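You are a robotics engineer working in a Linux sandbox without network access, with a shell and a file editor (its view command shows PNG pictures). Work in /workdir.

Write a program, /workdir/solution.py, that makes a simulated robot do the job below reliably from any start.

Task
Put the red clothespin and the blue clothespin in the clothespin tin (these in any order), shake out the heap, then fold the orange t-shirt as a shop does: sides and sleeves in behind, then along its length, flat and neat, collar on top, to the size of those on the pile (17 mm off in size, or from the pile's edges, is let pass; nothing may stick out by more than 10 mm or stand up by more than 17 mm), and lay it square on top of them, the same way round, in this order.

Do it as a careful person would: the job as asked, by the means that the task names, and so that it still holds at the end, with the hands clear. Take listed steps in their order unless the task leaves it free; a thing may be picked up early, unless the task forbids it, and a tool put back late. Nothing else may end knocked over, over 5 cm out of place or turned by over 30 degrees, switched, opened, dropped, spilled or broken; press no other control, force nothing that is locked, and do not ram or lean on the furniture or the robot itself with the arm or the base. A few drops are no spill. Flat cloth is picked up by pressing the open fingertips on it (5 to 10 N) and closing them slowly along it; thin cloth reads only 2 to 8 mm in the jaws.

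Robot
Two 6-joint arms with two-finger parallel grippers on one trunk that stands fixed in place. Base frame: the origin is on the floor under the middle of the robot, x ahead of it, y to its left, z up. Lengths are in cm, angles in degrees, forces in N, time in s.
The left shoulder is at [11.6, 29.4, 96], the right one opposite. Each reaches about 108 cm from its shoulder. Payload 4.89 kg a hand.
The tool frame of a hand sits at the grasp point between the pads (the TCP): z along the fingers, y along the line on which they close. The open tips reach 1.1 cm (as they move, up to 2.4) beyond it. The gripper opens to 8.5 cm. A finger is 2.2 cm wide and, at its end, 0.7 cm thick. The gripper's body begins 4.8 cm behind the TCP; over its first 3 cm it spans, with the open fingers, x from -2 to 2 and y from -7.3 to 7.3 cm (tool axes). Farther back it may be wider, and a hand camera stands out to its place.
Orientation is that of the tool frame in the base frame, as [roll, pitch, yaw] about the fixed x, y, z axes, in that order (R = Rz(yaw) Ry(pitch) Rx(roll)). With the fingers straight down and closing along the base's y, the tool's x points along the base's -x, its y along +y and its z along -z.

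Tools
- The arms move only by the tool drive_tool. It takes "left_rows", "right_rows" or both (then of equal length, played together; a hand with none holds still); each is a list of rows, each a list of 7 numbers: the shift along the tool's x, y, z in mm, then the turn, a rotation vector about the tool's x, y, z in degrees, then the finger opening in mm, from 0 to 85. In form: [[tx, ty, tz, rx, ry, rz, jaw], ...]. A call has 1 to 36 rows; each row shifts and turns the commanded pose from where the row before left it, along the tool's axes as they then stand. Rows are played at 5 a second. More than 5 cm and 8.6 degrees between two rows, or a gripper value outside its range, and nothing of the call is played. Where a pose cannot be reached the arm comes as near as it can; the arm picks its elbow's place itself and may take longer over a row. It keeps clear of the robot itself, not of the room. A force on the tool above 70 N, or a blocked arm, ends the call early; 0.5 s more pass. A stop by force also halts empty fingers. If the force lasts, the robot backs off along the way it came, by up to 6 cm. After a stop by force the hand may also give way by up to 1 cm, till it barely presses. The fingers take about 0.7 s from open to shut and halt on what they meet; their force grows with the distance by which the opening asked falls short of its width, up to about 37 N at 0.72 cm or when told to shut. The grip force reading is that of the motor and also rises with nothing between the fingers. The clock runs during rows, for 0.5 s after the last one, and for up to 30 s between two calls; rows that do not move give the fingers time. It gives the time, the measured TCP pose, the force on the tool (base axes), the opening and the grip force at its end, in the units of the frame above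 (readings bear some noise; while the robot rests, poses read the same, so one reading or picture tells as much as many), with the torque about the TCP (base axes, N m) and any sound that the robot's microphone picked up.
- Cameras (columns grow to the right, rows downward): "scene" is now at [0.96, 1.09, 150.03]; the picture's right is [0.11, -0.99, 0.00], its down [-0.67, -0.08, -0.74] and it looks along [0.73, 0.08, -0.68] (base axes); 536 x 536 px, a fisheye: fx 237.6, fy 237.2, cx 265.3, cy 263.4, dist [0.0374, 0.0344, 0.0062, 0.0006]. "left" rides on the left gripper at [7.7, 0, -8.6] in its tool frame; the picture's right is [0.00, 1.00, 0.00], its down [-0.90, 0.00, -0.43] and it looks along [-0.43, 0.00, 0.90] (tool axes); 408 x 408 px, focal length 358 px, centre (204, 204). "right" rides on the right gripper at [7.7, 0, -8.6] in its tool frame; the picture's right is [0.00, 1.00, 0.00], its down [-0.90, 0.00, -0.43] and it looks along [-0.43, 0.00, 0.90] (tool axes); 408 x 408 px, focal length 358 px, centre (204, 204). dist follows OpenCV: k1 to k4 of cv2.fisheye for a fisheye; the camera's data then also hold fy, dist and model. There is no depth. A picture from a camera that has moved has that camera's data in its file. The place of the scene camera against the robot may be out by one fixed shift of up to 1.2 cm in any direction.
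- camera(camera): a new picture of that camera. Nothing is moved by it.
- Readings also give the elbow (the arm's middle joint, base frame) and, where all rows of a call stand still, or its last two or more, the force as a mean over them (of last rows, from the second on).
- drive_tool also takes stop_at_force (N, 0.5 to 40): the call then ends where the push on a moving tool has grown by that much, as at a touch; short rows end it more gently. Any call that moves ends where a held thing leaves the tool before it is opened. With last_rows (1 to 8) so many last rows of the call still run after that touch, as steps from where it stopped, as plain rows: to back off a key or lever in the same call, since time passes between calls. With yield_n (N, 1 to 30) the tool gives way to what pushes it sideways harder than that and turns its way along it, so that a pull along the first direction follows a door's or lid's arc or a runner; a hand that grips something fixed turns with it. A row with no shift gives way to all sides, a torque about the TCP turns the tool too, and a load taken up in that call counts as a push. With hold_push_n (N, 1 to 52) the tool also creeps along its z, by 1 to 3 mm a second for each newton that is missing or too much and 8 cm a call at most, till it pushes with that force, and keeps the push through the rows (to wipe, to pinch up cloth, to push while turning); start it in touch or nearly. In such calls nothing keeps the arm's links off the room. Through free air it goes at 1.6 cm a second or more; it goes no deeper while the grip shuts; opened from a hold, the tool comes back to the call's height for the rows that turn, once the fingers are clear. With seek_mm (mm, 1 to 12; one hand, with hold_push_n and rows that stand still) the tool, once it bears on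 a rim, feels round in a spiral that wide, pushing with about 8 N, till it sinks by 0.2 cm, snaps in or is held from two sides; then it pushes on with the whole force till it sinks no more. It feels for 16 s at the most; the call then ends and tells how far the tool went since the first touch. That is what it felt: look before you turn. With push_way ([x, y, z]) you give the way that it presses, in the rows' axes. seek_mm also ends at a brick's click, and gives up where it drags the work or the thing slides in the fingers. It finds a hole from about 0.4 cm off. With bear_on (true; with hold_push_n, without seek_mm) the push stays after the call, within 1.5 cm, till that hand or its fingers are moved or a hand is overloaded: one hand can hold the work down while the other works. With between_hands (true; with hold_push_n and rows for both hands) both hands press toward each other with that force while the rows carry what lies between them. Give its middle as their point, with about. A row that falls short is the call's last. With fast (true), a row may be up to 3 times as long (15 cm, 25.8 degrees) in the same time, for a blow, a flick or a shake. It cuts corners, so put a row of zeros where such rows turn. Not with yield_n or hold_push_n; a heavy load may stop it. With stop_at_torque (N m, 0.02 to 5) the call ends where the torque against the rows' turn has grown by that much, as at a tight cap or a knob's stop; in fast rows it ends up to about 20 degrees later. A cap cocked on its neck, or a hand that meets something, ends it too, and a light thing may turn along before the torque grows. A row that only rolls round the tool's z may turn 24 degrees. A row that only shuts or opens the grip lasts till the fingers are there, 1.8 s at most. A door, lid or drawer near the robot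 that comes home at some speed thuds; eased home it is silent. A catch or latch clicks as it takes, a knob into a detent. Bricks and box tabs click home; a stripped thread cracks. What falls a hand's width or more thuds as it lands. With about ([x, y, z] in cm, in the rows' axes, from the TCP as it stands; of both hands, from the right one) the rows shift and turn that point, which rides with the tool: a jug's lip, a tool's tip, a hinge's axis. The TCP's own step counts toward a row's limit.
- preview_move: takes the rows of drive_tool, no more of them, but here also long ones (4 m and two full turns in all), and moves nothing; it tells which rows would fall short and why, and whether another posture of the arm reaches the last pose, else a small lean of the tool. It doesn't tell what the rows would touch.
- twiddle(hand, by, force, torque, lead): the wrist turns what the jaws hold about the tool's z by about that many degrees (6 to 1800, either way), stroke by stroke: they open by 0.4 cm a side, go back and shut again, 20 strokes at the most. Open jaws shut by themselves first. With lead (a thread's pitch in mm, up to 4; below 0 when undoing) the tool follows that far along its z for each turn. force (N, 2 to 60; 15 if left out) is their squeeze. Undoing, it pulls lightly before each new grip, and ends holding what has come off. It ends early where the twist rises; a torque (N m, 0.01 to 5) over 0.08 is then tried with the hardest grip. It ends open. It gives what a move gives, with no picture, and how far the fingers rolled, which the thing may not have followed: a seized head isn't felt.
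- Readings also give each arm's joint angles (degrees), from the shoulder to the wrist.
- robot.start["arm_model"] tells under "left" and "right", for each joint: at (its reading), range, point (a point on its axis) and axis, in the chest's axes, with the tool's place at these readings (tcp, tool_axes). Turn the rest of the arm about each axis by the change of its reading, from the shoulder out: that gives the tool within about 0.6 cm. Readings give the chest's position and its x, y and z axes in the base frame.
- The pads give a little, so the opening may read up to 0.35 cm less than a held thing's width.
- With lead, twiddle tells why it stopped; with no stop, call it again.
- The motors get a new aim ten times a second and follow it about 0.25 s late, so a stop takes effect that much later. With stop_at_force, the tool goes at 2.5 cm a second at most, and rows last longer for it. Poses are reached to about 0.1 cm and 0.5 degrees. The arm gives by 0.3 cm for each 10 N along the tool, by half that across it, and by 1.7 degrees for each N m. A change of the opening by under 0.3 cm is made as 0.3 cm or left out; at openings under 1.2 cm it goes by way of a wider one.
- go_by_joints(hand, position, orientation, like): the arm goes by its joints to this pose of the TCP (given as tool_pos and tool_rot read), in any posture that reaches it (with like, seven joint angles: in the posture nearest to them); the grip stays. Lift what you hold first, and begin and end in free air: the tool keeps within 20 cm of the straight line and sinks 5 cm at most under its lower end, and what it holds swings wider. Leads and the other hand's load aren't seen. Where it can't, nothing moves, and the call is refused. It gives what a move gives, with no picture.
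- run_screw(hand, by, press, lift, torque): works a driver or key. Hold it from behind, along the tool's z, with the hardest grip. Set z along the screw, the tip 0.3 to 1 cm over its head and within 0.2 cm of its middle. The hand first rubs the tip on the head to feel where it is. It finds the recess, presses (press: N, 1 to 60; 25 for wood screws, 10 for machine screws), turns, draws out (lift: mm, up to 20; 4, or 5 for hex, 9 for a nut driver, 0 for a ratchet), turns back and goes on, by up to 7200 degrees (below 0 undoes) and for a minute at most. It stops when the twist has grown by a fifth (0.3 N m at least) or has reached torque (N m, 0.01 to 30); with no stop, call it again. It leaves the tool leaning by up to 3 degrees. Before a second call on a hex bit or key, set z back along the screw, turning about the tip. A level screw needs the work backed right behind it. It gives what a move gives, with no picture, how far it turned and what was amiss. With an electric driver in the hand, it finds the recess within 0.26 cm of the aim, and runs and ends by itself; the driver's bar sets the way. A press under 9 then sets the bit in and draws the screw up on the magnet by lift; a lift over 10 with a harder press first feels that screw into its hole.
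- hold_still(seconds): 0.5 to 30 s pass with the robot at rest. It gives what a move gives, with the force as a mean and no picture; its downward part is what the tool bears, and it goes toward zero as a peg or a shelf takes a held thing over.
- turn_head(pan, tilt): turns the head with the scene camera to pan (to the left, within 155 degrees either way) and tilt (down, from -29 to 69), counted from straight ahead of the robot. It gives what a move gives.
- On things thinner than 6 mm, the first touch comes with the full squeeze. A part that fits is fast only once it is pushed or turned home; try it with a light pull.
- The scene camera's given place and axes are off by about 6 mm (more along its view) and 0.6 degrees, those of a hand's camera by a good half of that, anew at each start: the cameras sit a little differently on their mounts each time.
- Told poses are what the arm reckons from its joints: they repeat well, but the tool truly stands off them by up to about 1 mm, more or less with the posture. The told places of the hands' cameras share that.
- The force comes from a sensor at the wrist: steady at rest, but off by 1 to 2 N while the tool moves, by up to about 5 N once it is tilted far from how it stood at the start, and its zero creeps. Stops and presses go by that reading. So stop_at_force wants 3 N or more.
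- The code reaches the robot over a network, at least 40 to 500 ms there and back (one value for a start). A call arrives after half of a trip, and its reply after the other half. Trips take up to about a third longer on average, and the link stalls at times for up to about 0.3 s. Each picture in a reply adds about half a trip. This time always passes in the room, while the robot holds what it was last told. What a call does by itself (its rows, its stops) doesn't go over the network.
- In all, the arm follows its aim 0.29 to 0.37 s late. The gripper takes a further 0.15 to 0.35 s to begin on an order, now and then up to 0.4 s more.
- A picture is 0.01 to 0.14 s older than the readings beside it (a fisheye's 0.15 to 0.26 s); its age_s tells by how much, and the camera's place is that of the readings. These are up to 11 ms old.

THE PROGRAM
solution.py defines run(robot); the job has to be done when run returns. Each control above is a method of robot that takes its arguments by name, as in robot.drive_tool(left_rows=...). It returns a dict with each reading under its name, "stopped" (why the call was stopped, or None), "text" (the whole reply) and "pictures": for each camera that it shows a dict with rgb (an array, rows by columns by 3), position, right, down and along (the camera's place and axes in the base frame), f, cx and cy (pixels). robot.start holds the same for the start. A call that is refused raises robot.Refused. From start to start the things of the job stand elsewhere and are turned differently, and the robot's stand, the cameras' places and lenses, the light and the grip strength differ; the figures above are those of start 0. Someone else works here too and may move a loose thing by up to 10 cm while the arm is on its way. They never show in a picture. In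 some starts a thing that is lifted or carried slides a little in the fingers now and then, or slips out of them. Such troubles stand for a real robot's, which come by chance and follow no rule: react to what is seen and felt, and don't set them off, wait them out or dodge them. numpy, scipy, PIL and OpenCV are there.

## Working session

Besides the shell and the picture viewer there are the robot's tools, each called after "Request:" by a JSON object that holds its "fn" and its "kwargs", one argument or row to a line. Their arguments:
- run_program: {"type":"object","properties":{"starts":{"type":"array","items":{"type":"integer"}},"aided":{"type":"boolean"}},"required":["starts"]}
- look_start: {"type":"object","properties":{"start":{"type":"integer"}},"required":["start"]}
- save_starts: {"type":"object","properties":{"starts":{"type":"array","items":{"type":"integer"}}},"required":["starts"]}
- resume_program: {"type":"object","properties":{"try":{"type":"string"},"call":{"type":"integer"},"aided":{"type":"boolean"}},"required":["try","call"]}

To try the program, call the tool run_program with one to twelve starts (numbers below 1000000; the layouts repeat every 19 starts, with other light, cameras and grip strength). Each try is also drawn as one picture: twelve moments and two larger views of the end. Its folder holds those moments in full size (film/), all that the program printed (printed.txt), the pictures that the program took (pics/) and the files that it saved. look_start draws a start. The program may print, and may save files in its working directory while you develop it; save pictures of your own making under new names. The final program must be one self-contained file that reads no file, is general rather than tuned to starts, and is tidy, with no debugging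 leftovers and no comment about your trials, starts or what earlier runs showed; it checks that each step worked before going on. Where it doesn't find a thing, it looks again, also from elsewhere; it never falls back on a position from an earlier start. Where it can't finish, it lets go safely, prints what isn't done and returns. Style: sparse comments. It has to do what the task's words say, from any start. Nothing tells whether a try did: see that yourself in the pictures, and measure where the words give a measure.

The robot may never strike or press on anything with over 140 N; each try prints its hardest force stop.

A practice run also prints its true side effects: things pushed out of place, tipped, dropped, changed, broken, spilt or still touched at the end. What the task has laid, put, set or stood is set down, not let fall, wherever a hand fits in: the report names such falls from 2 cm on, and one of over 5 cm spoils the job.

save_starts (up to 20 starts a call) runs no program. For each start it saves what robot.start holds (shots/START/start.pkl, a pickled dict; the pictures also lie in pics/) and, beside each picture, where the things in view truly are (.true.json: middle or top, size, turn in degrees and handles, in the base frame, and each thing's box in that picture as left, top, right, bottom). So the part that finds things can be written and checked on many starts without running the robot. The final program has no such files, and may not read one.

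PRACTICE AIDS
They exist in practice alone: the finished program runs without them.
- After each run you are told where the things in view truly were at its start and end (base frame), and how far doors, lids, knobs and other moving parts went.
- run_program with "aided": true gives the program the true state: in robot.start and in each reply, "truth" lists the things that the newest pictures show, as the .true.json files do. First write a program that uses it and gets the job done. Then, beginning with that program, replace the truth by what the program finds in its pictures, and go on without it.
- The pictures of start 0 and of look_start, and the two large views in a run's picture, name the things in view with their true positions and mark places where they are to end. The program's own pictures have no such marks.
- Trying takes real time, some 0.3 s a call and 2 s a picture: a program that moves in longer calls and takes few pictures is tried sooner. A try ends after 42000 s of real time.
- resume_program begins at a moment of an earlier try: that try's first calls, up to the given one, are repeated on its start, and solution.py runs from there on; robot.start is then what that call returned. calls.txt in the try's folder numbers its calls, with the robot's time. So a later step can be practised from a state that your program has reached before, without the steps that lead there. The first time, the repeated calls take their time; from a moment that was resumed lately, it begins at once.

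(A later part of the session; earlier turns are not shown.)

```bash
cd /workdir; cat dev/src/00_core.py dev/src/10_pins.py dev/src/20_handle.py
```

```text
import cv2
import numpy as np
from scipy import ndimage, optimize
from scipy.spatial.transform import Rotation
import time, pickle  #dbg
T0 = time.time()  #dbg

HANDS = ("left", "right")
OTHER = {"left": "right", "right": "left"}
SIDE = {"left": 1.0, "right": -1.0}
TABLE_Z = 74.0
TABLE = (58.0, 126.0, -59.0, 59.0)
TIP = 2.4
GIVE = 0.03
UP = np.array([0.0, 0.0, 1.0])


class Trouble(Exception):
    """A step could not be carried out."""


def unit(v):
    v = np.asarray(v, float)
    return v / (np.linalg.norm(v, axis=-1, keepdims=True) + 1e-12)


def heading(v):
    return float(np.degrees(np.arctan2(v[1], v[0])))


def way(angle):
    return np.array([np.cos(np.radians(angle)), np.sin(np.radians(angle))])


def wrap(angle, period=360.0):
    return (angle + period / 2) % period - period / 2


def above(xy, height=0.0):
    return np.array([xy[0], xy[1], TABLE_Z + height])


def turn(axis, angle):
    return Rotation.from_rotvec(unit(axis) * np.radians(angle)).as_matrix()


def fingers_down(yaw=0.0, lean=0.0, toward=None):
    """Tool axes; at yaw 0 the jaws close along y. The tips lean toward the given heading."""
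    x, y = way(yaw if toward is None else toward)
    return turn([y, -x, 0], lean) @ turn(UP, yaw) @ np.diag([-1.0, 1.0, -1.0])


def attitude(rot):
    """Lean (a level rotation vector) and yaw of tool axes, in degrees."""
    lean = unit(np.cross(-UP, rot[:, 2])) * np.arccos(np.clip(-rot[2, 2], -1, 1))
    upright = Rotation.from_rotvec(-lean).as_matrix() @ rot
    return np.array([*np.degrees(lean[:2]), heading(-upright[:, 0])])


def blend(first, second, share):
    """Tool axes in between; the yaw never passes through half a turn, where the wrist ends."""
    x, y, yaw = (1 - share) * attitude(first) + share * attitude(second)
    return Rotation.from_rotvec([x, y, 0], degrees=True).as_matrix() @ fingers_down(yaw)


def angle_between(first, second):
    return np.degrees(np.arccos(np.clip((np.trace(first.T @ second) - 1) / 2, -1, 1)))


class Arm:
    """Kinematics of one arm, from the robot's own model."""

    def __init__(self, model, chest):
        self.used = [i for i, axis in enumerate(model["axis"]) if np.any(axis)]
        self.zero = np.radians(np.array(model["at"])[self.used])
        self.limits = np.radians(np.array(model["range"])[self.used])
        self.points = np.array(model["point"])[self.used] + chest
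        self.axes = unit(np.array(model["axis"])[self.used])
        self.tcp = np.array(model["tcp"]) + chest
        self.tool = Rotation.from_matrix(np.array(model["tool_axes"]).T).as_matrix()
        self.foot = self.points[0, :2]

    def forward(self, q):
        rot, shift, points, axes = np.eye(3), np.zeros(3), [], []
        steps = Rotation.from_rotvec(self.axes * (q - self.zero)[:, None]).as_matrix()
        for point, axis, step in zip(self.points, self.axes, steps):
            points.append(rot @ point + shift)
            axes.append(rot @ axis)
            shift = shift + rot @ (point - step @ point)
            rot = rot @ step
        return rot @ self.tcp + shift, rot @ self.tool, np.array(points), np.array(axes)

    def solve(self, tcp, rot):
        q = self.zero.copy()
        for _ in range(40):
            here, axes_now, points, axes = self.forward(q)
            miss = np.r_[tcp - here, 30 * Rotation.from_matrix(rot @ axes_now.T).as_rotvec()]
            if np.abs(miss).max() < 0.05:
                return q
            jac = np.vstack([np.cross(axes, here - points).T, 30 * axes.T])
            step = np.linalg.solve(jac.T @ jac + np.eye(6), jac.T @ miss)
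            q = np.clip(q + step * min(1.0, 0.35 / np.abs(step).max()), *self.limits.T)
        return None

    def reaches(self, tip, rot):
        q = self.solve(tip - TIP * rot[:, 2], rot)
        return q is not None and q[2] > np.radians(14)


class Picture:
    """One camera picture with its geometry."""

    def __init__(self, data, tool=None, opening=None):
        self.rgb = np.ascontiguousarray(data["rgb"], np.uint8)
        self.place = np.array(data["position"], float)
        self.axes = np.array([data["right"], data["down"], data["along"]], float).T
        self.focal = np.array([data["f"], data.get("fy", data["f"])], float)
        self.centre = np.array([data["cx"], data["cy"]], float) - 0.5
        self.dist = data["dist"] if data.get("model") == "fisheye" else None
        self.clear = np.ones(self.rgb.shape[:2], np.uint8)
        if tool is not None:
            self.hide_fingers(*tool, opening)

    def hide_fingers(self, tip, rot, opening):
        end, gap = 0.3 - 1.3 * (opening / 8.5) ** 2.8, opening / 2
        pad = ((1.4, gap - 0.4, end), (1.4, gap + 1.2, end), (1.4, gap - 0.4, -6), (1.7, gap + 2.0, end - 3), (1.9, gap + 2.2, -6))
        knuckle = ((2.2, gap + 1.0, end - 4), (2.2, gap + 3.0, end - 4), (2.2, gap + 5.0, -6.2), (2.2, gap + 1.0, -6.2))
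        for side in (1, -1):
            for part in (pad, knuckle):
                corners = np.array([(x * half, side * y, z) for x in (1, -1) for half, y, z in part])
                hull = cv2.convexHull(self.project(tip + corners @ rot.T).astype(np.int32))
                cv2.fillConvexPoly(self.clear, hull, 0)

    def project(self, points):
        local = (np.asarray(points, float) - self.place) @ self.axes
        flat, depth = local[..., :2], local[..., 2:]
        if self.dist is None:
            return self.centre + self.focal * flat / np.maximum(depth, 0.5)
        radius = np.linalg.norm(flat, axis=-1, keepdims=True) + 1e-9
        angle = np.arctan2(radius, depth)
        bent = angle * (1 + sum(k * angle ** (2 * i + 2) for i, k in enumerate(self.dist)))
        return self.centre + self.focal * flat * bent / radius

    def rays(self, pixels):
        flat = (np.asarray(pixels, float) - self.centre) / self.focal
        if self.dist is None:
            return unit(np.concatenate([flat, np.ones_like(flat[..., :1])], -1)) @ self.axes.T
        bent = np.linalg.norm(flat, axis=-1, keepdims=True) + 1e-9
        angle = bent.copy()
        for _ in range(12):
            angle = bent / (1 + sum(k * angle ** (2 * i + 2) for i, k in enumerate(self.dist)))
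        return np.concatenate([flat / bent * np.sin(angle), np.cos(angle)], -1) @ self.axes.T

    def on_plane(self, pixels, height=0.0):
        rays = self.rays(pixels)
        return (self.place + rays * (TABLE_Z + height - self.place[2]) / rays[..., 2:])[..., :2]


class Grid:
    """A map of the table seen from above: rows run along -x, columns along -y."""

    def __init__(self, box=TABLE, cell=0.2):
        self.corner, self.cell = np.array([box[1], box[3]], float), cell
        self.shape = (int((box[1] - box[0]) / cell), int((box[3] - box[2]) / cell))
        self.xy = self.place(np.stack(np.indices(self.shape), -1))

    def place(self, cells):
        return self.corner - np.asarray(cells, float) * self.cell

    def cells(self, xy):
        return (self.corner - np.asarray(xy, float)) / self.cell

    def read(self, layer, xy):
        return ndimage.map_coordinates(layer, np.moveaxis(self.cells(np.atleast_2d(xy)), -1, 0), order=1, mode="nearest")

    def view(self, picture, height=0.0):
        """The picture laid on a level plane, and where it shows that plane."""
        points = np.dstack([self.xy, np.full(self.shape, TABLE_Z + height)])
        u, v = np.moveaxis(picture.project(points).astype(np.float32), -1, 0)
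        rgb = cv2.remap(picture.rgb.astype(np.float32), u, v, cv2.INTER_LINEAR, borderMode=cv2.BORDER_REPLICATE)
        return rgb, cv2.remap(picture.clear, u, v, cv2.INTER_NEAREST) > 0


def tints(rgb):
    """Redness and blueness (log ratios to green), and brightness."""
    logs = np.log(np.asarray(rgb, np.float32) + 4)
    return logs[..., 0] - logs[..., 1], logs[..., 2] - logs[..., 1], np.max(rgb, -1)


def blobs(mask, least=1):
    count, labels, stats, _ = cv2.connectedComponentsWithStats(mask.astype(np.uint8))
    order = sorted(range(1, count), key=lambda i: -stats[i, cv2.CC_STAT_AREA])
    return [labels == i for i in order if stats[i, cv2.CC_STAT_AREA] >= least]


def disc(radius):
    return cv2.getStructuringElement(cv2.MORPH_ELLIPSE, (2 * int(radius) + 1,) * 2)


def morph(mask, operation, radius):
    return cv2.morphologyEx(mask.astype(np.uint8), operation, disc(radius)) > 0


class Rig:
    """Moves the hands by fingertip poses in the base frame, and takes pictures."""

    def __init__(self, robot):
        self.robot, self.now = robot, robot.start
        chest = np.array(self.now["chest position"], float)
        model = self.now.get("arm_model") or DEV_MODEL  #dbg
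        self.arms = {h: Arm(model[h], chest) for h in HANDS}  #dbg
        #rel self.arms = {h: Arm(self.now["arm_model"][h], chest) for h in HANDS}
        self.jaw = {h: min(85.0, 10 * self.width(h)) for h in HANDS}
        self.mount = {h: np.zeros(6) for h in HANDS}
        self.shots, self.truth = 0, {}  #dbg
        for h in HANDS:  #dbg
            if self.now[h + "_finger_force"] > 8: self.jaw[h] = 0.0  #dbg

    def pose(self, hand):
        rot = Rotation.from_euler("xyz", self.now[hand + "_tool_rot"], degrees=True).as_matrix()
        return np.array(self.now[hand + "_tool_pos"], float) + TIP * rot[:, 2], rot

    def tip(self, hand):
        return self.pose(hand)[0]

    def width(self, hand):
        return float(self.now[hand + "_grip_width"])

    def force(self, hand):
        return np.array(self.now[hand + "_contact_force"], float)

    def give(self, hand):
        """How far the commanded pose lies beyond a hand that presses on the table."""
        push = self.force(hand)[2]
        pressing = push > 2 and self.tip(hand)[2] < TABLE_Z + 8
        return -UP * min(push * GIVE, 0.45) * pressing

    def play(self, tracks, **options):
        """Plays one (tip, axes, jaw) per row and hand; tells why it stopped, if it did."""
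        for first in range(0, len(next(iter(tracks.values()))), 36):
            rows = {}
            for hand, track in tracks.items():
                tip, rot = self.pose(hand)
                tip = tip + self.give(hand)
                rows[hand + "_rows"] = []
                for new_tip, new_rot, jaw in track[first:first + 36]:
                    shift = rot.T @ (new_tip - tip - TIP * (new_rot[:, 2] - rot[:, 2]))
                    twist = Rotation.from_matrix(rot.T @ new_rot).as_rotvec(degrees=True)
                    rows[hand + "_rows"].append([float(v) for v in (*10 * shift, *twist, np.clip(jaw, 0, 85))])
                    tip, rot, self.jaw[hand] = new_tip, new_rot, jaw
            self.now = self.robot.drive_tool(**rows, **options)
            for hand in tracks: self.say("  drive%d %s" % (len(rows[hand + "_rows"]), options or ""), hand)  #dbg
            if self.now["stopped"]: print("  stopped:", self.now["stopped"])  #dbg
            extra = [l for l in self.now["text"].split("\n") if not l.startswith(("t:", "left_", "right_", "left joints", "right joints", "chest", "head", "truth", "stopped"))]  #dbg
            if extra: print("  text:", extra)  #dbg
            if self.now["stopped"]:
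                return self.now["stopped"]
        return None

    def tracks(self, routes, step=4.5, swing=8.3):
        """Rows through the waypoints (tip, axes, jaw) of each hand; None keeps a value."""
        last = {h: (*self.pose(h), self.jaw[h]) for h in routes}
        tracks = {h: [] for h in routes}
        for k in range(max(len(route) for route in routes.values())):
            goal, count = {}, 1
            for hand, route in routes.items():
                given = [*(route[k] if k < len(route) else ()), None, None, None]
                goal[hand] = [old if new is None else np.array(new, float) for old, new in zip(last[hand], given)]
                change = attitude(goal[hand][1]) - attitude(last[hand][1])
                length = np.linalg.norm(goal[hand][0] - last[hand][0]) + TIP * np.radians(np.linalg.norm(change[:2]))
                count = max(count, int(np.ceil(max(length / step, np.linalg.norm(change) / swing))))
            while True:
                shares = np.linspace(0, 1, count + 1)
                rots = {h: [blend(last[h][1], goal[h][1], u) for u in shares] for h in routes}
                if all(angle_between(a, b) <= swing for h in routes for a, b in zip(rots[h], rots[h][1:])):
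                    break
                count += 1
            for hand in routes:
                tip, (new_tip, _, jaw) = last[hand][0], goal[hand]
                tracks[hand] += [(tip + u * (new_tip - tip), rot, float(jaw)) for u, rot in zip(shares[1:], rots[hand][1:])]
            last = goal
        return tracks

    def move(self, routes, step=4.5, swing=8.3, **options):
        return self.play(self.tracks(routes, step, swing), **options)

    def go(self, hand, tip=None, rot=None, jaw=None, **options):
        return self.move({hand: [(tip, rot, jaw)]}, **options)

    def set_jaws(self, hands, openings, **options):
        rows = [[0.0] * 6 + [float(jaw)] for jaw in openings]
        self.now = self.robot.drive_tool(**{h + "_rows": rows for h in hands}, **options)
        self.jaw.update({h: float(openings[-1]) for h in hands})
        for hand in hands: self.say("  jaws %s %s" % (list(openings), options or ""), hand)  #dbg
        if self.now["stopped"]: print("  stopped:", self.now["stopped"])  #dbg

    def look(self, camera):
        reply = self.robot.camera(camera=camera)
        data = reply["pictures"][camera]
        self.keep(camera, reply)  #dbg
        if camera == "scene":
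            return Picture(data)
        picture = Picture(data)
        remount(picture, self.mount[camera])
        picture.hide_fingers(*self.pose(camera), self.width(camera))
        return picture

    def keep(self, camera, reply):  #dbg
        things = reply.get("truth") or []  #dbg
        things = things.get("things") if isinstance(things, dict) else things  #dbg
        fresh = {t["name"]: t for t in things}  #dbg
        self.truth.update(fresh)  #dbg
        with open("shot_%03d_%s.pkl" % (self.shots, camera), "wb") as f:  #dbg
            pickle.dump({"camera": camera, "data": reply["pictures"][camera], "truth": fresh, "mount": dict(self.mount), "now": {k: v for k, v in self.now.items() if k not in ("pictures", "arm_model")}}, f)  #dbg
        t = fresh.get("orange t-shirt")  #dbg
        print("  shot", self.shots, camera, t and (t["own_corners"], t["neck"], t["lies_open"], t["top_z"]))  #dbg
        self.shots += 1  #dbg

    def say(self, tag, hand):  #dbg
        print("[%.1f|%.0f]" % (self.now["t"], time.time() - T0), tag, hand, self.tip(hand).round(2).tolist(), self.now[hand + "_tool_rot"], "F", self.now[hand + "_contact_force"], "w", self.width(hand), self.now[hand + "_finger_force"], flush=True)  #dbg


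def remount(picture, error):
    """Shifts and turns the camera of a picture, in its own axes."""
    picture.place = picture.place + picture.axes @ error[:3]
    picture.axes = picture.axes @ Rotation.from_rotvec(error[3:]).as_matrix()


PIN_HEIGHT = 1.5
TIN_RADIUS, TIN_HEIGHT, TIN_FLOOR = 5.5, 5.0, 0.4


def find_pin(picture, colour, height=0.0):
    """Middle and heading of the clothespin, or None."""
    grid = Grid(cell=0.1 if picture.place[2] < TABLE_Z + 30 else 0.15)
    rgb, seen = grid.view(picture, height + 0.6 * PIN_HEIGHT)
    red, blue, _ = tints(cv2.GaussianBlur(rgb, (0, 0), 1))
    mask = (red > 0.45) & (blue > -0.12 - 0.3 * red) if colour == "red" else (blue > 0.2) & (red < -0.2)
    rim = morph(~seen, cv2.MORPH_DILATE, 2)
    for blob in blobs(morph(mask & seen, cv2.MORPH_CLOSE, 0.5 / grid.cell), 5 / grid.cell ** 2):
        middle, sides, angle = cv2.minAreaRect(grid.xy[blob].astype(np.float32))
        if 5.5 < max(sides) < 9.5 and min(sides) < 3.6 and not (blob & rim).any():
            spread = np.cov(grid.xy[blob].T)
            along = np.linalg.eigh(spread)[1][:, 1]
            mean = grid.xy[blob].mean(0)
            return mean + along * ((middle - mean) @ along), heading(along)
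    return None


def find_tin(picture):
    """Middle of the tin, from the fit of its outline, or None."""
    grid = Grid(cell=0.4)
    red, blue, light = tints(cv2.GaussianBlur(picture.rgb.astype(np.float32), (0, 0), 1))
    ground, seen = grid.view(picture)
    ground_red = tints(ground)[0][seen]
    if ground_red.size < 200:
        return None
    green = np.percentile(ground_red, 20)
    grey = (red > green + 0.16) & (red < green + 0.45) & (blue > -0.5) & (blue < 0.15)
    bare = (red < green + 0.16) & (blue < 0.1)
    vote = (grey.astype(np.float32) - bare) * picture.clear
    ring = np.array([way(a) for a in range(0, 360, 10)])

    def outline(middle, radius):
        points = [above(middle + radius * r, z) for r in ring for z in (0.3, TIN_HEIGHT)]
        hull = cv2.convexHull(np.round(picture.project(points) * 8).astype(np.int32))
        return cv2.fillConvexPoly(np.zeros_like(picture.clear), hull, 1, shift=3) > 0

    def score(middle):
        inside = outline(middle, TIN_RADIUS)
        return vote[inside].sum() - 0.5 * vote[outline(middle, TIN_RADIUS + 0.6) & ~inside].sum()

    u, v = np.moveaxis(picture.project(np.dstack([grid.xy, np.full(grid.shape, TABLE_Z + TIN_HEIGHT)])).astype(np.float32), -1, 0)
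    level = cv2.remap(vote, u, v, cv2.INTER_LINEAR)
    outer = disc(1.45 * TIN_RADIUS / grid.cell).astype(np.float32)
    inner = disc(TIN_RADIUS / grid.cell).astype(np.float32)
    inner = np.pad(inner, (len(outer) - len(inner)) // 2)
    match = cv2.filter2D(level, -1, inner / inner.sum() - (outer - inner) / (outer - inner).sum(), borderType=cv2.BORDER_REPLICATE)
    if match.max() < 0.6:
        return None
    middle = grid.place(np.unravel_index(match.argmax(), match.shape))
    for stride in (1.0, 1.0, 0.5, 0.5, 0.25, 0.12):
        middle = max((middle + stride * np.array([i, j]) for i in (0, -1, 1) for j in (0, -1, 1)), key=score)
    inside = outline(middle, TIN_RADIUS) & (picture.clear > 0)
    return middle if bare[inside].mean() < 0.12 else None


def orange(rgb):
    red, blue, _ = tints(rgb)
    return (red > 0.17) & (red - blue > 0.55) & (blue < -0.1 - 0.3 * red)


def outward(rig, hand, xy):
    return heading(np.asarray(xy)[:2] - rig.arms[hand].foot)


def leaning(rig, hand, tip, yaw, least=0):
    """Tool axes at this yaw that lean outward just enough to reach the place."""
    for lean in range(least, 71, 5):
        rot = fingers_down(yaw, lean, outward(rig, hand, tip))
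        if rig.arms[hand].reaches(tip, rot):
            return rot
    return None


def pinch_pose(rig, hand, xy, closing, around=0.0):
    """Tool axes and yaw with both fingertips level, closing as nearly as may be along the given heading."""
    out = outward(rig, hand, xy)
    wanted = around + wrap(closing - 90 - around, 180)
    choices = [(lean + 0.6 * abs(off), lean, wanted + off) for lean in range(0, 56, 5) for off in range(-90, 91, 15)]
    for _, lean, yaw in sorted(choices):
        gain = np.cos(np.radians(yaw - out))
        if np.linalg.norm(xy - rig.arms[hand].foot) > 93 + 0.42 * lean * abs(gain):
            continue
        rot = fingers_down(yaw, lean * np.sign(gain))
        if all(rig.arms[hand].reaches(above(xy, h), rot) for h in (0, 7)):
            return rot, yaw
    return None


def heel(rot):
    """From the lowest edge of the fingertips to their middle."""
    return 1.1 * rot[:, 0] * np.clip(rot[2, 0] / 0.15, -1, 1)
```

```bash
cd /workdir; cat dev/e3.py dev/e2.py dev/devmain.py dev/build.py dev/util.py
```

```text
def survey(g):
    g.move({h:[(g.tip(h)+UP*(6 if g.tip(h)[2]<85 else 0),None,None),(above((64,10+16*SIDE[h]),42),fingers_down(),85)] for h in HANDS})
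    grid=Grid((50,126,-45,59)); best=np.full(grid.shape,1e9); mask=np.zeros(grid.shape,bool); img=np.zeros((*grid.shape,3),np.float32)
    for h in HANDS:
        p=g.look(h); rgb,seen=grid.view(p,0.3)
        d=np.abs(grid.xy[...,1]-p.place[1]); use=seen&(d<best); best[use]=d[use]; img[use]=rgb[use]
    m=orange(cv2.GaussianBlur(img,(0,0),0.8))&(grid.xy[...,0]>57.5)
    m=blobs(morph(m,cv2.MORPH_OPEN,2))[0]
    m=ndimage.binary_fill_holes(m)
    o=img.astype(np.uint8); cv2.imwrite('top_%03d.png'%g.shots,o[...,::-1])
    print('area',m.sum()*grid.cell**2)
    return grid,m

def inset(grid,m,tip,depth):
    P=grid.xy[m]; near=P[np.linalg.norm(P-tip,axis=1)<5]
    d=unit(near.mean(0)-tip) if len(near) else np.zeros(2)
    return tip+depth*d,heading(d)

def pinch(g,targets,V,ar=0):
    poses={h:pinch_pose(g,h,xy,c,-ar*SIDE[h]) for h,(xy,c) in targets.items()}
    print('PINCH',targets,{h:p and p[1] for h,p in poses.items()})
    for attempt in range(2):
        op=V['open'] if attempt==0 else 40
        at=lambda h,z:above(targets[h][0],z)+heel(poses[h][0])
        g.move({h:[(at(h,7),poses[h][0],op),(at(h,1.2),),(at(h,0.3),),(at(h,0.0),)] for h in targets})
        if attempt==0:
            tr={}
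            for h in targets:
                z=g.tip(h)+g.give(h)+UP*np.clip((g.force(h)[2]-V['force'])*GIVE,-0.35,0.5)
                z[:2]=at(h,0)[:2]
                tr[h]=[(z+[0.02*(i%2),0,0],poses[h][0],j) for i,j in enumerate([*np.linspace(op,0,V['rows']+1),0])]
            g.play(tr)
        else:
            g.set_jaws(list(targets),[op,op,op,0],hold_push_n=7)
        g.move({h:[(at(h,6),)] for h in targets})
        print('GRIP',attempt,{h:g.width(h) for h in targets})
        targets={h:t for h,t in targets.items() if g.width(h)<0.03}
        if not targets: break
    return {h:p[1] for h,p in poses.items()}

def shake(g,hands,vec,n=2):
    tr={h:[(g.tip(h)+np.array(vec)*u,g.pose(h)[1],0) for u in [1,1,-1,-1]*n+[0]] for h in hands}
    g.play(tr,fast=True)

def hang_lay(g,V,yaw,H,end):
    h='left'; top=above((70,-6),H)
    g.go(h,top,leaning(g,h,top+UP*6,yaw,30))
    g.look('scene')
    if V['shake']: 
        shake(g,[h],V['shake']); g.look('scene')
    g.move({h:[(above((68,end),3),fingers_down(yaw)),(None,None,40)]})

def spread(g,V,yaws,span,H,x0,x1):
    c=11
    at=lambda h,x,s,z:above((x,c+SIDE[h]*s/2),z)
    R={h:leaning(g,h,at(h,x0+4,span,H+5),yaws[h],20) for h in HANDS}
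    g.move({h:[(at(h,x0,span,H),R[h])] for h in HANDS})
    g.look('scene')
    g.move({h:[(at(h,x0,span+20,H),)] for h in HANDS},step=0.5,stop_at_force=3)
    span=np.linalg.norm(g.tip('left')-g.tip('right')); print('SPAN',span)
    g.look('scene')
    span-=1
    g.move({h:[(at(h,x0,span,H),)] for h in HANDS})
    if V['shake']:
        shake(g,HANDS,V['shake']); g.look('scene')
    g.move({h:[(at(h,x1+4,span,5),fingers_down(yaws[h],30,0)),(at(h,x1,span,1.5),),(None,None,35)] for h in HANDS},step=4)

def experiment(robot,k):
    g=Rig(robot)
    V=dict(open=(30,22,38)[k%3],rows=(3,6)[k//3%2],force=(7,4)[k//6%2],shake=(None,(0,0,5),(4,0,0),None)[k%4])
    print(V)
    g.now=robot.turn_head(pan=5,tilt=35)
    grid,m=survey(g)
    P=grid.xy[m]; c=P.mean(0)
    P=P[np.linalg.norm(P-g.arms['left'].foot,axis=1)<96]
    tip=P[np.argmax(np.linalg.norm(P-c,axis=1))]
    xy,a=inset(grid,m,tip,1.8)
    y=pinch(g,{'left':(xy,a+90)},V); hang_lay(g,V,y['left'],54,44)
    grid,m=survey(g)
    P=grid.xy[m]; tip=P[np.argmax(np.linalg.norm(P-(68,44),axis=1))]
    xy,a=inset(grid,m,tip,2.2)
    y=pinch(g,{'left':(xy,a+90)},V); hang_lay(g,V,y['left'],58,48)
    grid,m=survey(g)
    P=grid.xy[m]; tip=P[np.argmax(np.linalg.norm(P-(68,48),axis=1))]; tip2=P[np.argmax(np.linalg.norm(P-tip,axis=1))]
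    (xy,a),(xy2,a2)=inset(grid,m,tip,2.2),inset(grid,m,tip2,2.2)
    pinch(g,{'right':(xy,a+90),'left':(xy2,a2+90)},V)
    spread(g,V,dict(left=0,right=0),np.linalg.norm(xy-xy2),34,90,63)
    for stage in (0,1):
        grid,m=survey(g)
        t=g.truth['orange t-shirt']; oc=np.array(t['own_corners'])[:,:2]; neck=np.array(t['neck'][:2])
        kind=('hem' if k%6==5 else 'sleeve') if stage==0 else ('sleeve' if k%6==5 else 'hem' if k%2 else 'shoulder')
        pts=oc[:2] if kind=='hem' else oc[2:] if kind=='sleeve' else neck+0.62*(oc[2:]-neck)
        pts=sorted([inset(grid,m,p,2.2)[0] for p in pts],key=lambda p:-p[1])
        print('KIND',kind,pts)
        a=heading(pts[0]-pts[1])
        if np.linalg.norm(pts[0]-pts[1])>17:
            pinch(g,{'left':(pts[0],a+90),'right':(pts[1],a+90)},V,45)
        else:
            pinch(g,{'left':(pts[0],a+90)},V,45)
            g.go('left',g.tip('left')+[0,16,0])
            pinch(g,{'right':(pts[1],a+90)},V,45)
        spread(g,V,dict(left=-90,right=90),max(np.linalg.norm(pts[0]-pts[1]),36 if kind=='sleeve' else 24),44,92,62)
    survey(g)
    g.move({h:[(above((72,10+16*SIDE[h]),20),)] for h in HANDS}); g.look('left'); g.look('right'); g.look('scene')
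def grip_yaw(angle, around):
    return around + wrap(angle - around, 180)

def run(robot):
    print('wall0', time.time())
    g=Rig(robot)
    g.truth.update({t['name']:t for t in (robot.start['truth']['things'] if isinstance(robot.start['truth'],dict) else robot.start['truth'])})
    first=abs(robot.start['left_tool_pos'][0]-51.56)<0.02
    for h,yaw,dx in ((26,0,4),(14,-75,0),(14,75,0),(6,0,0)):
        g.move({'left':[(above((68+dx,28),h),fingers_down(yaw),85)],'right':[(above((68+dx,-12),h),fingers_down(yaw),85)]})
        g.look('left'); g.look('right')
    if first:
        g.move({'left':[(above((66,22),3),fingers_down(0),0)],'right':[(above((66,-12),3),fingers_down(0),0)]})
        for j in (0,20,30,45,60,85):
            g.move({h:[(above(g.tip(h),0.6),None,j)] for h in HANDS})
            g.set_jaws(HANDS,[j]*8,hold_push_n=7)
            g.move({h:[(above(g.tip(h),2),None,j)] for h in HANDS})
            g.look('right')
        g.move({h:[(above(g.tip(h),1),None,30)] for h in HANDS})
        g.set_jaws(HANDS,[30,30,30,30,24,18,12,6,0,0],hold_push_n=7)
        g.move({h:[(above(g.tip(h),1),None,30)] for h in HANDS})
        g.set_jaws(HANDS,[30]*2,hold_push_n=7)
        g.play({h:[(g.tip(h)+[0.01*(i%2),0,0],g.pose(h)[1],j) for i,j in enumerate([24,18,12,6,0,0])] for h in HANDS})
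        g.move({h:[(above(g.tip(h),1),None,30)] for h in HANDS})
        g.set_jaws(HANDS,[30],hold_push_n=7)
        g.set_jaws(HANDS,[0],hold_push_n=7)
        g.move({h:[(above(g.tip(h),10),None,85)] for h in HANDS})
    g.move({'left':[(above((82,40),26),fingers_down(0,-5),85)],'right':[(above((80,-33),30),fingers_down(0,-15),85)]})
    g.look('right')
    pic=g.look('left'); tin=find_tin(pic); pins={c:find_pin(pic,c) for c in('red','blue')}
    print(tin,pins)
    g.go('right',above((88,-33),25),fingers_down(90,10,0)); g.look('right')
    g.go('right',above((60,-40),35),fingers_down(0))
    for c,side in (('blue',1),('red',-1)):
        xy,a=pins[c]
        R=fingers_down(grip_yaw(a,-90))
        g.go('left',above(xy,9),R,32)
        xy,a=find_pin(g.look('left'),c); print(c,xy,a,g.truth[c+' clothespin'])
        R=fingers_down(grip_yaw(a,-90))
        g.move({'left':[(above(xy,4),R),(above(xy,0.35),R)]},step=2)
        g.set_jaws(['left'],[0])
        g.go('left',above(xy,7.5)); g.look('left')
        R=fingers_down(-90)
        g.go('left',above(tin+[1.25*side,0],7.5),R)
        t2=find_tin(g.look('left')); print('tin',tin,t2,g.truth.get('clothespin tin inside'))
        g.go('left',above(tin+[1.25*side,0],3),R,step=2)
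        g.go('left',above(tin+[1.25*side,0],0.8),R,step=0.4,stop_at_force=4)
        g.set_jaws(['left'],[10*g.width('left')+10])
        g.go('left',above(tin+[1.25*side,0],10),R,step=2.5)
        g.look('left')
    g.go('left',above(tin,16),fingers_down(-90),85); g.look('left')
    print('wall1', time.time())

import sys, traceback
STARTS=[[51.56, 47.58, 108.7], [48.02, 35.55, 104.77], [46.96, 37.92, 108.81], [49.77, 42.37, 105.94], [44.55, 42.95, 105.82], [50.48, 53.3, 101.81], [60.03, 42.79, 105.07], [62.37, 47.93, 101.67], [62.48, 46.49, 103.58], [46.52, 39.58, 101.62], [54.48, 51.62, 110.63], [52.68, 53.24, 102.97], [57.72, 45.57, 107.72], [50.66, 42.48, 109.15], [60.19, 44.39, 104.46], [60.28, 47.09, 107.26], [51.66, 47.24, 103.86], [49.25, 50.39, 108.47], [44.63, 44.69, 105.59]]
def run(robot):
    real=sys.stdout; sys.stdout=open('log.txt','w',buffering=1)
    k=int(np.argmin(np.linalg.norm(np.array(STARTS)-robot.start['left_tool_pos'],axis=1)))
    try:
        experiment(robot,k)
    except BaseException as e:
        traceback.print_exc(file=sys.stdout); print('EXC',repr(e)[:150],file=real)
    finally:
        sys.stdout.flush(); sys.stdout=real
import sys,glob,pickle,re
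# usage: build.py out main.py [rel]
out=sys.argv[1]; files=sorted(glob.glob('/workdir/dev/src/[0-8]*.py'))+[a for a in sys.argv[2:] if a.endswith('.py')]
rel='rel' in sys.argv
s=''.join(open(f).read() for f in files)
if rel:
    s=''.join(l.replace('#rel ','') for l in s.splitlines(True) if not l.rstrip().endswith('#dbg'))
    s=re.sub(r'\n{4,}','\n\n\n',s); s=re.sub(r'\n\n\n(    )',r'\n\n\1',s)
else:
    s+='\nDEV_MODEL='+repr(pickle.load(open('/workdir/shots/0/start.pkl','rb'))['arm_model'])+'\n'
open(out,'w').write(s.rstrip()+'\n'); compile(s,out,'exec')
import sys,glob;sys.path.insert(0,'/workdir/dev')
from sol import *
def load(run,n):
    d=pickle.load(open(glob.glob('/workdir/runs/%s/shot_%03d_*'%(run,n))[0],'rb'))
    p=Picture(d['data']); c=d['camera']; p.cam=c; p.now=d['now']; p.truth=d['truth']
    if c!='scene':
        remount(p,d['mount'][c])
        rot=Rotation.from_euler('xyz',d['now'][c+'_tool_rot'],degrees=True).as_matrix()
        p.hide_fingers(np.array(d['now'][c+'_tool_pos'])+TIP*rot[:,2],rot,d['now'][c+'_grip_width'])
    return p
def save(ims,cols,out='/tmp/o.png'):
    ims=[np.clip(i,0,255).astype(np.uint8) for i in ims]
    ims=[np.dstack([i]*3) if i.ndim==2 else i for i in ims]
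    H=max(i.shape[0] for i in ims);W=max(i.shape[1] for i in ims)
    ims=[np.pad(i,((0,H-i.shape[0]),(0,W-i.shape[1]),(0,0))) for i in ims]
    ims+=[ims[0]*0]*(-len(ims)%cols)
    cv2.imwrite(out,np.vstack([np.hstack(ims[i:i+cols]) for i in range(0,len(ims),cols)])[...,::-1])
def px(grid,xy): 
    c=grid.cells(np.asarray(xy)[...,:2]); return np.round(c[...,::-1]).astype(int)
```

```bash
cd /workdir; cat dev/cloth.py; cat dev/mock.py; sed -n 1,60p dev/jit.py; wc dev/jit.py
```

```text
import numpy as np,cv2
from scipy.spatial import Delaunay
from jit import jit
HALF=[(0,0),(16,0),(16,24.8),(19.2,22.5),(25.7,30.4),(20.5,34.8),(14.7,38.4),(7.2,42.0),(6.0,43.4),(3.5,42.3),(0,41.9)]
OUT=np.array(HALF[1:]+[(-x,y) for x,y in HALF[-2:0:-1]],float)
EZ=(0.,0.,1.,0.); ZERO=(0.,0.,0.,0.)
def mesh(h=1.4):
    B=[]
    for a,b in zip(OUT,np.roll(OUT,-1,0)):
        n=max(1,round(np.linalg.norm(b-a)/h)); B+=[a+(b-a)*i/n for i in range(n)]
    C=OUT.astype(np.float32); rng=np.random.default_rng(0)
    I=[(x+(j%2)*h/2,y) for j,y in enumerate(np.arange(0,45,h*.866)) for x in np.arange(-28,28,h)]
    I=[p+rng.normal(0,.1,2) for p in np.array(I) if cv2.pointPolygonTest(C,tuple(p),True)>.65*h]
    P=np.array(B+I); T=Delaunay(P).simplices
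    cr=lambda a,b:a[...,0]*b[...,1]-a[...,1]*b[...,0]
    T=np.array([t for t in T if cv2.pointPolygonTest(C,tuple(P[t].mean(0)),True)>.05])
    flip=cr(P[T[:,1]]-P[T[:,0]],P[T[:,2]]-P[T[:,0]])<0; T[flip]=T[flip][:,::-1]
    ed={}
    for t in T:
        for k in range(3): ed.setdefault(tuple(sorted((t[k],t[(k+1)%3]))),[]).append(t[(k+2)%3])
    E=np.array(list(ed)); E=E[rng.permutation(len(E))]; Q=np.array([[*e,*o] for e,o in ed.items() if len(o)==2]); Q=Q[rng.permutation(len(Q))]
    bd=np.array([len(ed[tuple(e)])==1 for e in E])
    cot=lambda a,b:(a*b).sum(1)/np.abs(cr(a,b))
    x0,x1,x2,x3=[P[Q[:,i]] for i in range(4)]; e0=x1-x0
    c1,c2,c3,c4=cot(e0,x2-x0),cot(e0,x3-x0),cot(-e0,x2-x1),cot(-e0,x3-x1)
    K=np.stack([c3+c4,c1+c2,-c1-c3,-c2-c4],1)/np.sqrt((np.abs(cr(e0,x2-x0))+np.abs(cr(e0,x3-x0)))/2)[:,None]
    return P,T,E,bd,Q,K,cv2.contourArea(C)/len(P)
@jit
def broad(x,n,T,nt,E,ne,bd,uv,head,nxt,C,cap,reach):
    for i in range(32768): head[i]=-1
    for i in range(n):
        p=x[i]*0.5
        k=(int(X(p))&31)+32*(int(Y(p))&31)+1024*(int(Z(p))&31)
        nxt[i]=head[k]
        head[k]=i
    m=0
    for t in range(nt):
        a=x[T[3*t]]
        b=x[T[3*t+1]]
        c=x[T[3*t+2]]
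        lo=(min(a,min(b,c))-reach)*0.5
        hi=(max(a,max(b,c))+reach)*0.5
        g=(a+b+c)*0.33333
        r=sqrt(max(dot(a-g,a-g),max(dot(b-g,b-g),dot(c-g,c-g))))+reach*0.6
        u=(uv[T[3*t]]+uv[T[3*t+1]]+uv[T[3*t+2]])*0.33333
        nr=cross(b-a,c-a)
        nr=nr/sqrt(dot(nr,nr)+1e-9)
        for ix in range(int(X(lo)),int(X(hi))+1):
            for iy in range(int(Y(lo)),int(Y(hi))+1):
                for iz in range(int(Z(lo)),int(Z(hi))+1):
                    i=head[(ix&31)+32*(iy&31)+1024*(iz&31)]
                    while i>=0:
                        d=x[i]-g
                        if dot(d,d)<r*r and abs(dot(d,nr))<reach and dot(uv[i]-u,uv[i]-u)>3.3 and m<cap:
                            C[5*m]=i
                            C[5*m+1]=T[3*t]
                            C[5*m+2]=T[3*t+1]
                            C[5*m+3]=T[3*t+2]
                            C[5*m+4]=0
                            m+=1
                        i=nxt[i]
    for e in range(ne):
        if bd[e]==1:
            g=(x[E[2*e]]+x[E[2*e+1]])
            u=(uv[E[2*e]]+uv[E[2*e+1]])
            for f in range(ne):
                d=x[E[2*f]]+x[E[2*f+1]]-g
                if dot(d,d)<6.0:
                    d=uv[E[2*f]]+uv[E[2*f+1]]-u
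                    if dot(d,d)>18.0 and m<cap:
                        C[5*m]=E[2*e]
                        C[5*m+1]=E[2*e+1]
                        C[5*m+2]=E[2*f]
                        C[5*m+3]=E[2*f+1]
                        C[5*m+4]=1
                        m+=1
    return m
@jit
def narrow(x,C,m,A,Wt,N,lim):
    k=0
    for j in range(m):
        p=x[C[5*j]]
        a=x[C[5*j+1]]
        b=x[C[5*j+2]]
        c=x[C[5*j+3]]
        if C[5*j+4]==0:
            e=b-a
            f=c-a
            d=p-a
        else:
            e=p-a
            f=c-b
            d=p-b
        ee=dot(e,e)
        ef=dot(e,f)
        ff=dot(f,f)
        de=dot(d,e)
        df=dot(d,f)
        q=1.0/(ee*ff-ef*ef+1e-6)
        s=(ff*de-ef*df)*q
        t=(ee*df-ef*de)*q
        if s<-0.12 or t<-0.12 or s>1.1 or t>1.1: continue
        s=max(s,0.0)
        t=max(t,0.0)
        if C[5*j+4]==0:
            if s+t>1.12: continue
            q=1.0/max(s+t,1.0)
            s=s*q
            t=t*q
            w=vec(1.0,s+t-1.0,-s)
        else:
            w=vec(1.0-s,s,t-1.0)
        d=d-e*s-f*t
        q=sqrt(dot(d,d)+1e-12)
        if q<lim:
            A[k]=5*j
            Wt[k]=w
            N[k]=d/q
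            k+=1
    return k
@jit
def sub(x,xp,v,w,n,E,L,ne,Q,K,KS,nq,C,A,Wt,N,m,box,nb,steps,g,damp,th,mu,mut,ks):
    for it in range(steps):
        for i in range(n):
            xp[i]=x[i]
            if w[i]>0.0: v[i]=v[i]*damp-EZ*g
            x[i]+=v[i]
        for e in range(nq):
            i=Q[4*e]
            j=Q[4*e+1]
            k=Q[4*e+2]
            l=Q[4*e+3]
            c=K[e]
            d=((x[i]+v[i]*30.0)*X(c)+(x[j]+v[j]*30.0)*Y(c)+(x[k]+v[k]*30.0)*Z(c)+(x[l]+v[l]*30.0)*W(c))*KS[e]
            x[i]-=d*X(c)*w[i]
            x[j]-=d*Y(c)*w[j]
            x[k]-=d*Z(c)*w[k]
            x[l]-=d*W(c)*w[l]
        for e in range(ne):
            i=E[2*e]
            j=E[2*e+1]
            a=x[i]
            b=x[j]
            d=a-b
            q=1.0-L[e]/sqrt(dot(d,d)+1e-9)
            d=d*(max(q*ks,q*0.012)+min(q+0.2,0.0)*0.2)*0.5
            x[i]=a-d*w[i]
            x[j]=b+d*w[j]
        for e in range(m):
            o=A[e]
            i=C[o]
            j=C[o+1]
            k=C[o+2]
            l=C[o+3]
            c=Wt[e]
            c3=0.0-X(c)-Y(c)-Z(c)
            d=x[i]*X(c)+x[j]*Y(c)+x[k]*Z(c)+x[l]*c3
            nr=N[e]
            pen=min(th-dot(d,nr),0.03)
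            if pen>0.0:
                d=d-(xp[i]*X(c)+xp[j]*Y(c)+xp[k]*Z(c)+xp[l]*c3)
                d=d-nr*dot(d,nr)
                d=(nr*pen-d*min(1.0,mu*pen/sqrt(dot(d,d)+1e-16)))/(X(c*c)*w[i]+Y(c*c)*w[j]+Z(c*c)*w[k]+c3*c3*w[l]+0.2)
                x[i]+=d*X(c)*w[i]
                x[j]+=d*Y(c)*w[j]
                x[k]+=d*Z(c)*w[k]
                x[l]+=d*c3*w[l]
        for k in range(nb):
            c=box[4*k]
            ex=box[4*k+1]
            ey=box[4*k+2]
            hs=box[4*k+3]
            for i in range(n):
                d=x[i]-c
                if Z(d)<0.0 and w[i]>0.0:
                    a=dot(d,ex)
                    b=dot(d,ey)
                    nr=ex*(a-max(min(a,X(hs)),-X(hs)))+ey*(b-max(min(b,Y(hs)),-Y(hs)))+EZ*max(Z(d)+Z(hs),0.0)
                    q=sqrt(dot(nr,nr)+1e-12)
                    pen=Z(hs)-q
                    if pen>0.0:
                        nr=nr/q
                        d=x[i]-xp[i]
                        d=d-nr*dot(d,nr)
                        x[i]+=nr*pen-d*min(1.0,mut*pen/sqrt(dot(d,d)+1e-16))
        for i in range(n): v[i]=x[i]-xp[i]
    return 0
f4=lambda a:np.ascontiguousarray(np.pad(np.asarray(a,np.float32),((0,0),(0,4-np.shape(a)[1]))))
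i4=lambda a:np.ascontiguousarray(a,np.int32)
O=np.array([80.,5,74])
class Cloth:
    dt=1/1600
    def __init__(s,bend=1.5,mu=.5,mut=.8):
        s.uv,T,E,bd,Q,K,area=mesh(); s.T,s.E,s.bd,s.Q,s.K=i4(T),i4(E),i4(bd),i4(Q),f4(K); s.n=len(s.uv)
        s.uv4=f4(s.uv); s.x=f4(s.uv); s.xp=s.x.copy(); s.v=0*s.x; s.w=np.ones(s.n,np.float32)
        s.L=np.linalg.norm(s.uv[E[:,0]]-s.uv[E[:,1]],axis=1).astype(np.float32)
        k=981*bend**3*s.dt**2/area; s.KS=(k/(1+k*31*(K**2).sum(1))).astype(np.float32)
        s.cap=60000; s.head=np.zeros(32768,np.int32); s.nxt=np.zeros(s.n,np.int32); s.C=np.zeros(5*s.cap,np.int32); s.A=np.zeros(s.cap,np.int32); s.Wt=np.zeros((s.cap,4),np.float32); s.N=s.Wt.copy()
        s.mu,s.mut,s.th=mu,mut,.3; s.boxes([])
    def boxes(s,extra):
        B=[]
        for c,yaw,hx,hy,r in [((93,0,74),0,35,60,1.5)]+extra:
            a=np.radians(yaw); B+=[np.array(c)+[0,0,.15]-O,(np.cos(a),np.sin(a),0),(-np.sin(a),np.cos(a),0),(hx-r+.3,hy-r+.3,r)]
        s.box=f4(B)
    @property
    def pos(s): return s.x[:,:3]+O
    def set(s,P): s.x[:,:3]=P-O; s.v[:]=0
    def step(s,idx=(),target=None):
        """0.01 s; held vertices go to target"""
        s.w[:]=1
        if len(idx): s.w[idx]=0; s.v[idx,:3]=(target-O-s.x[idx,:3])/16
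        m=broad(s.x,s.n,s.T,len(s.T),s.E,len(s.E),s.bd,s.uv4,s.head,s.nxt,s.C,s.cap,.85)
        for _ in range(8):
            k=narrow(s.x,s.C,m,s.A,s.Wt,s.N,s.th+.12)
            sub(s.x,s.xp,s.v,s.w,s.n,s.E,s.L,len(s.E),s.Q,s.K,s.KS,len(s.Q),s.C,s.A,s.Wt,s.N,k,s.box,len(s.box)//4,2,981*s.dt**2,1-3.*s.dt,s.th,s.mu,s.mut,.9)
if __name__=='__main__':
    import time
    c=Cloth(); print(c.n,len(c.E)); c.set(np.c_[c.uv[:,1]+60,c.uv[:,0],np.full(c.n,74.3)])
    i=np.where(np.linalg.norm(c.uv-(15,1),axis=1)<2)[0]; p=c.pos[i]; t=time.time()
    for k in range(400): c.step(i,p+np.array([10,0,60])*min(1,k/300))
    print(time.time()-t,c.pos.min(0),c.pos.max(0)); t=time.time()
    for k in range(300): c.step(i,p+np.array([10,0,60-k/300*55]))
    for k in range(100): c.step()
    print(time.time()-t,c.pos.min(0),c.pos.max(0),np.abs(c.v).max()/c.dt)
# kinematic stand-in that replays saved pictures, to catch errors before a real run
import sys,pickle,numpy as np,glob,os,runpy
from scipy.spatial.transform import Rotation as Rot
sys.path.insert(0,'/workdir/dev'); from kin import ARM
class Mock:
    class Refused(Exception): pass
    def __init__(s,k):
        s.start=pickle.load(open(f'/workdir/shots/{k}/start.pkl','rb')); s.now={a:b for a,b in s.start.items()}
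        s.q={h:None for h in ARM}
    def drive_tool(s,left_rows=None,right_rows=None,fast=False,**kw):
        s.now=dict(s.now)
        if left_rows and right_rows: assert len(left_rows)==len(right_rows)
        for h,rows in(('left',left_rows),('right',right_rows)):
            if not rows: continue
            assert len(rows)<=36
            p=np.array(s.now[h+'_tool_pos']);R=Rot.from_euler('xyz',s.now[h+'_tool_rot'],degrees=True).as_matrix()
            for r in rows:
                assert np.linalg.norm(r[:3])<=(150 if fast else 50) and np.linalg.norm(r[3:6])<=(25.8 if fast else 8.6),r
                p=p+R@np.array(r[:3])/10;R=R@Rot.from_rotvec(r[3:6],degrees=True).as_matrix()
                s.q[h],e=ARM[h].ik(p,R,s.q[h])
                if e>.2: print('SHORT',h,p.round(),round(e,1),np.degrees(s.q[h]).round(),file=sys.stderr)
                if kw.get('stop_at_force'): break
            s.now[h+'_tool_pos']=p.round(2).tolist();s.now[h+'_tool_rot']=Rot.from_matrix(R).as_euler('xyz',degrees=True).round(1).tolist();s.now[h+'_grip_width']=max(.2,rows[-1][6]/10)
        s.now['t']+=0.7+0.2*len(left_rows or right_rows)
        return s.now
    def turn_head(s,**k): return s.now
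    def camera(s,camera):
        return {'pictures':{camera:s.start['pictures']['right' if camera!='scene' else camera]},'truth':[{'name':'orange t-shirt','own_corners':[[103,-4,74],[103,27,74],[66,-14,74],[66,36,74]],'neck':[61,11,74],'lies_open':1,'top_z':75}]}
if __name__=='__main__':
    os.makedirs('/tmp/mock',exist_ok=True); os.chdir('/tmp/mock')
    run=runpy.run_path('/workdir/solution.py')['run']
    for k in map(int,sys.argv[1:]):
        m=Mock(k); run(m); print(k,m.now['t'])
"""Tiny Python-subset -> x86-64 compiler. Values are ints or 4-lane floats (scalars are broadcast)."""
import ast,inspect,ctypes,mmap,struct,textwrap,numpy as np
IR=[0,1,2,6,8,9,10,11]; RDI=7
class Comp:
    def __init__(s,fn,args):
        s.tree=ast.parse(textwrap.dedent(inspect.getsource(fn))).body[0]; s.glob=fn.__globals__
        s.b=bytearray(); s.slot={}; s.type={}; s.consts={}; s.labels=[]; s.fix=[]; s.loops=[]
        for a,v in zip(s.tree.args.args,args):
            s.var(a.arg,kind(v))
        s.var('_ret','i'); s.end=s.label(); s.block(s.tree.body); s.mark(s.end); s.b.append(0xC3)
        for at,l in s.fix: s.b[at:at+4]=struct.pack('<i',s.labels[l]-at-4)
    def var(s,n,t=None):
        if n not in s.slot: s.slot[n]=16*len(s.slot); s.type[n]=t
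        assert t is None or s.type[n]==t,(n,t,s.type[n])
        return s.slot[n]
    def const(s,v):
        v=tuple(map(float,v)); s.consts[v]=s.var(v,'f'); return s.consts[v]
    def label(s): s.labels.append(None); return len(s.labels)-1
    def mark(s,l): s.labels[l]=len(s.b)
    def jump(s,l,cc=None):
        s.b+=b'\xE9' if cc is None else bytes([0x0F,0x80+cc]); s.fix.append((len(s.b),l)); s.b+=b'\0'*4
    def op(s,code,r,m,w=0,pre=b'',imm=b''):
        base=m[0] if isinstance(m,tuple) else m
        rex=0x40|w<<3|(r>>3)<<2|base>>3
        s.b+=pre+(bytes([rex]) if rex!=0x40 else b'')+bytes(code)
        if isinstance(m,tuple): s.b+=bytes([0x80|(r&7)<<3|base&7])+struct.pack('<i',m[1])
        else: s.b.append(0xC0|(r&7)<<3|m&7)
        s.b+=imm
    def lit(s,e):
        if isinstance(e,ast.Constant): return e.value
        if isinstance(e,ast.Name) and e.id not in s.slot: return s.glob[e.id]
        if isinstance(e,ast.UnaryOp) and isinstance(e.operand,ast.Constant): return -e.operand.value
    def ty(s,e):
        v=s.lit(e)
        if v is not None: return 'i' if isinstance(v,int) else 'f'
        if isinstance(e,ast.Name): return s.type[e.id]
        if isinstance(e,ast.Subscript): return 'i' if s.type[e.value.id]=='I' else 'f'
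        if isinstance(e,ast.BinOp): return 'i' if s.ty(e.left)==s.ty(e.right)=='i' else 'f'
        if isinstance(e,ast.UnaryOp): return s.ty(e.operand)
        f=e.func.id
        return 'i' if f=='int' or (f in('min','max') and all(s.ty(a)=='i' for a in e.args)) else 'f'
    def addr(s,e,i,x):
        s.int(e.slice,i,x); r=IR[i]
        s.op([0xC1],4,r,1,imm=bytes([4 if s.type[e.value.id]=='V' else 2])); s.op([3],r,(RDI,s.slot[e.value.id]),1); return (r,0)
    def iarg(s,e,i,x):
        if isinstance(e,ast.Name) and e.id in s.slot: return (RDI,s.slot[e.id])
        s.int(e,i,x); return IR[i]
    def int(s,e,i,x):
        r=IR[i]; v=s.lit(e); assert s.ty(e)=='i',ast.unparse(e)
        if v is not None: s.op([0xC7],0,r,1,imm=struct.pack('<i',v))
        elif isinstance(e,ast.Name): s.op([0x8B],r,(RDI,s.slot[e.id]),1)
        elif isinstance(e,ast.Subscript): s.op([0x63],r,s.addr(e,i,x),1)
        elif isinstance(e,ast.UnaryOp): s.int(e.operand,i,x); s.op([0xF7],3,r,1)
        elif isinstance(e,ast.BinOp):
            s.int(e.left,i,x); s.op({ast.Add:[3],ast.Sub:[0x2B],ast.Mult:[0x0F,0xAF],ast.BitAnd:[0x23]}[type(e.op)],r,s.iarg(e.right,i+1,x),1)
        elif e.func.id=='int': s.flt(e.args[0],i,x); s.op([0x0F,0x3A,8],x,x,0,b'\x66',b'\x09'); s.op([0x0F,0x2C],r,x,1,b'\xF3')
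        else:
            s.int(e.args[0],i,x); m=s.iarg(e.args[1],i+1,x); s.op([0x3B],r,m,1); s.op([0x0F,0x4F if e.func.id=='min' else 0x4C],r,m,1)
    def farg(s,e,i,x):
        v=s.lit(e)
 146  553 8896 dev/jit.py
```

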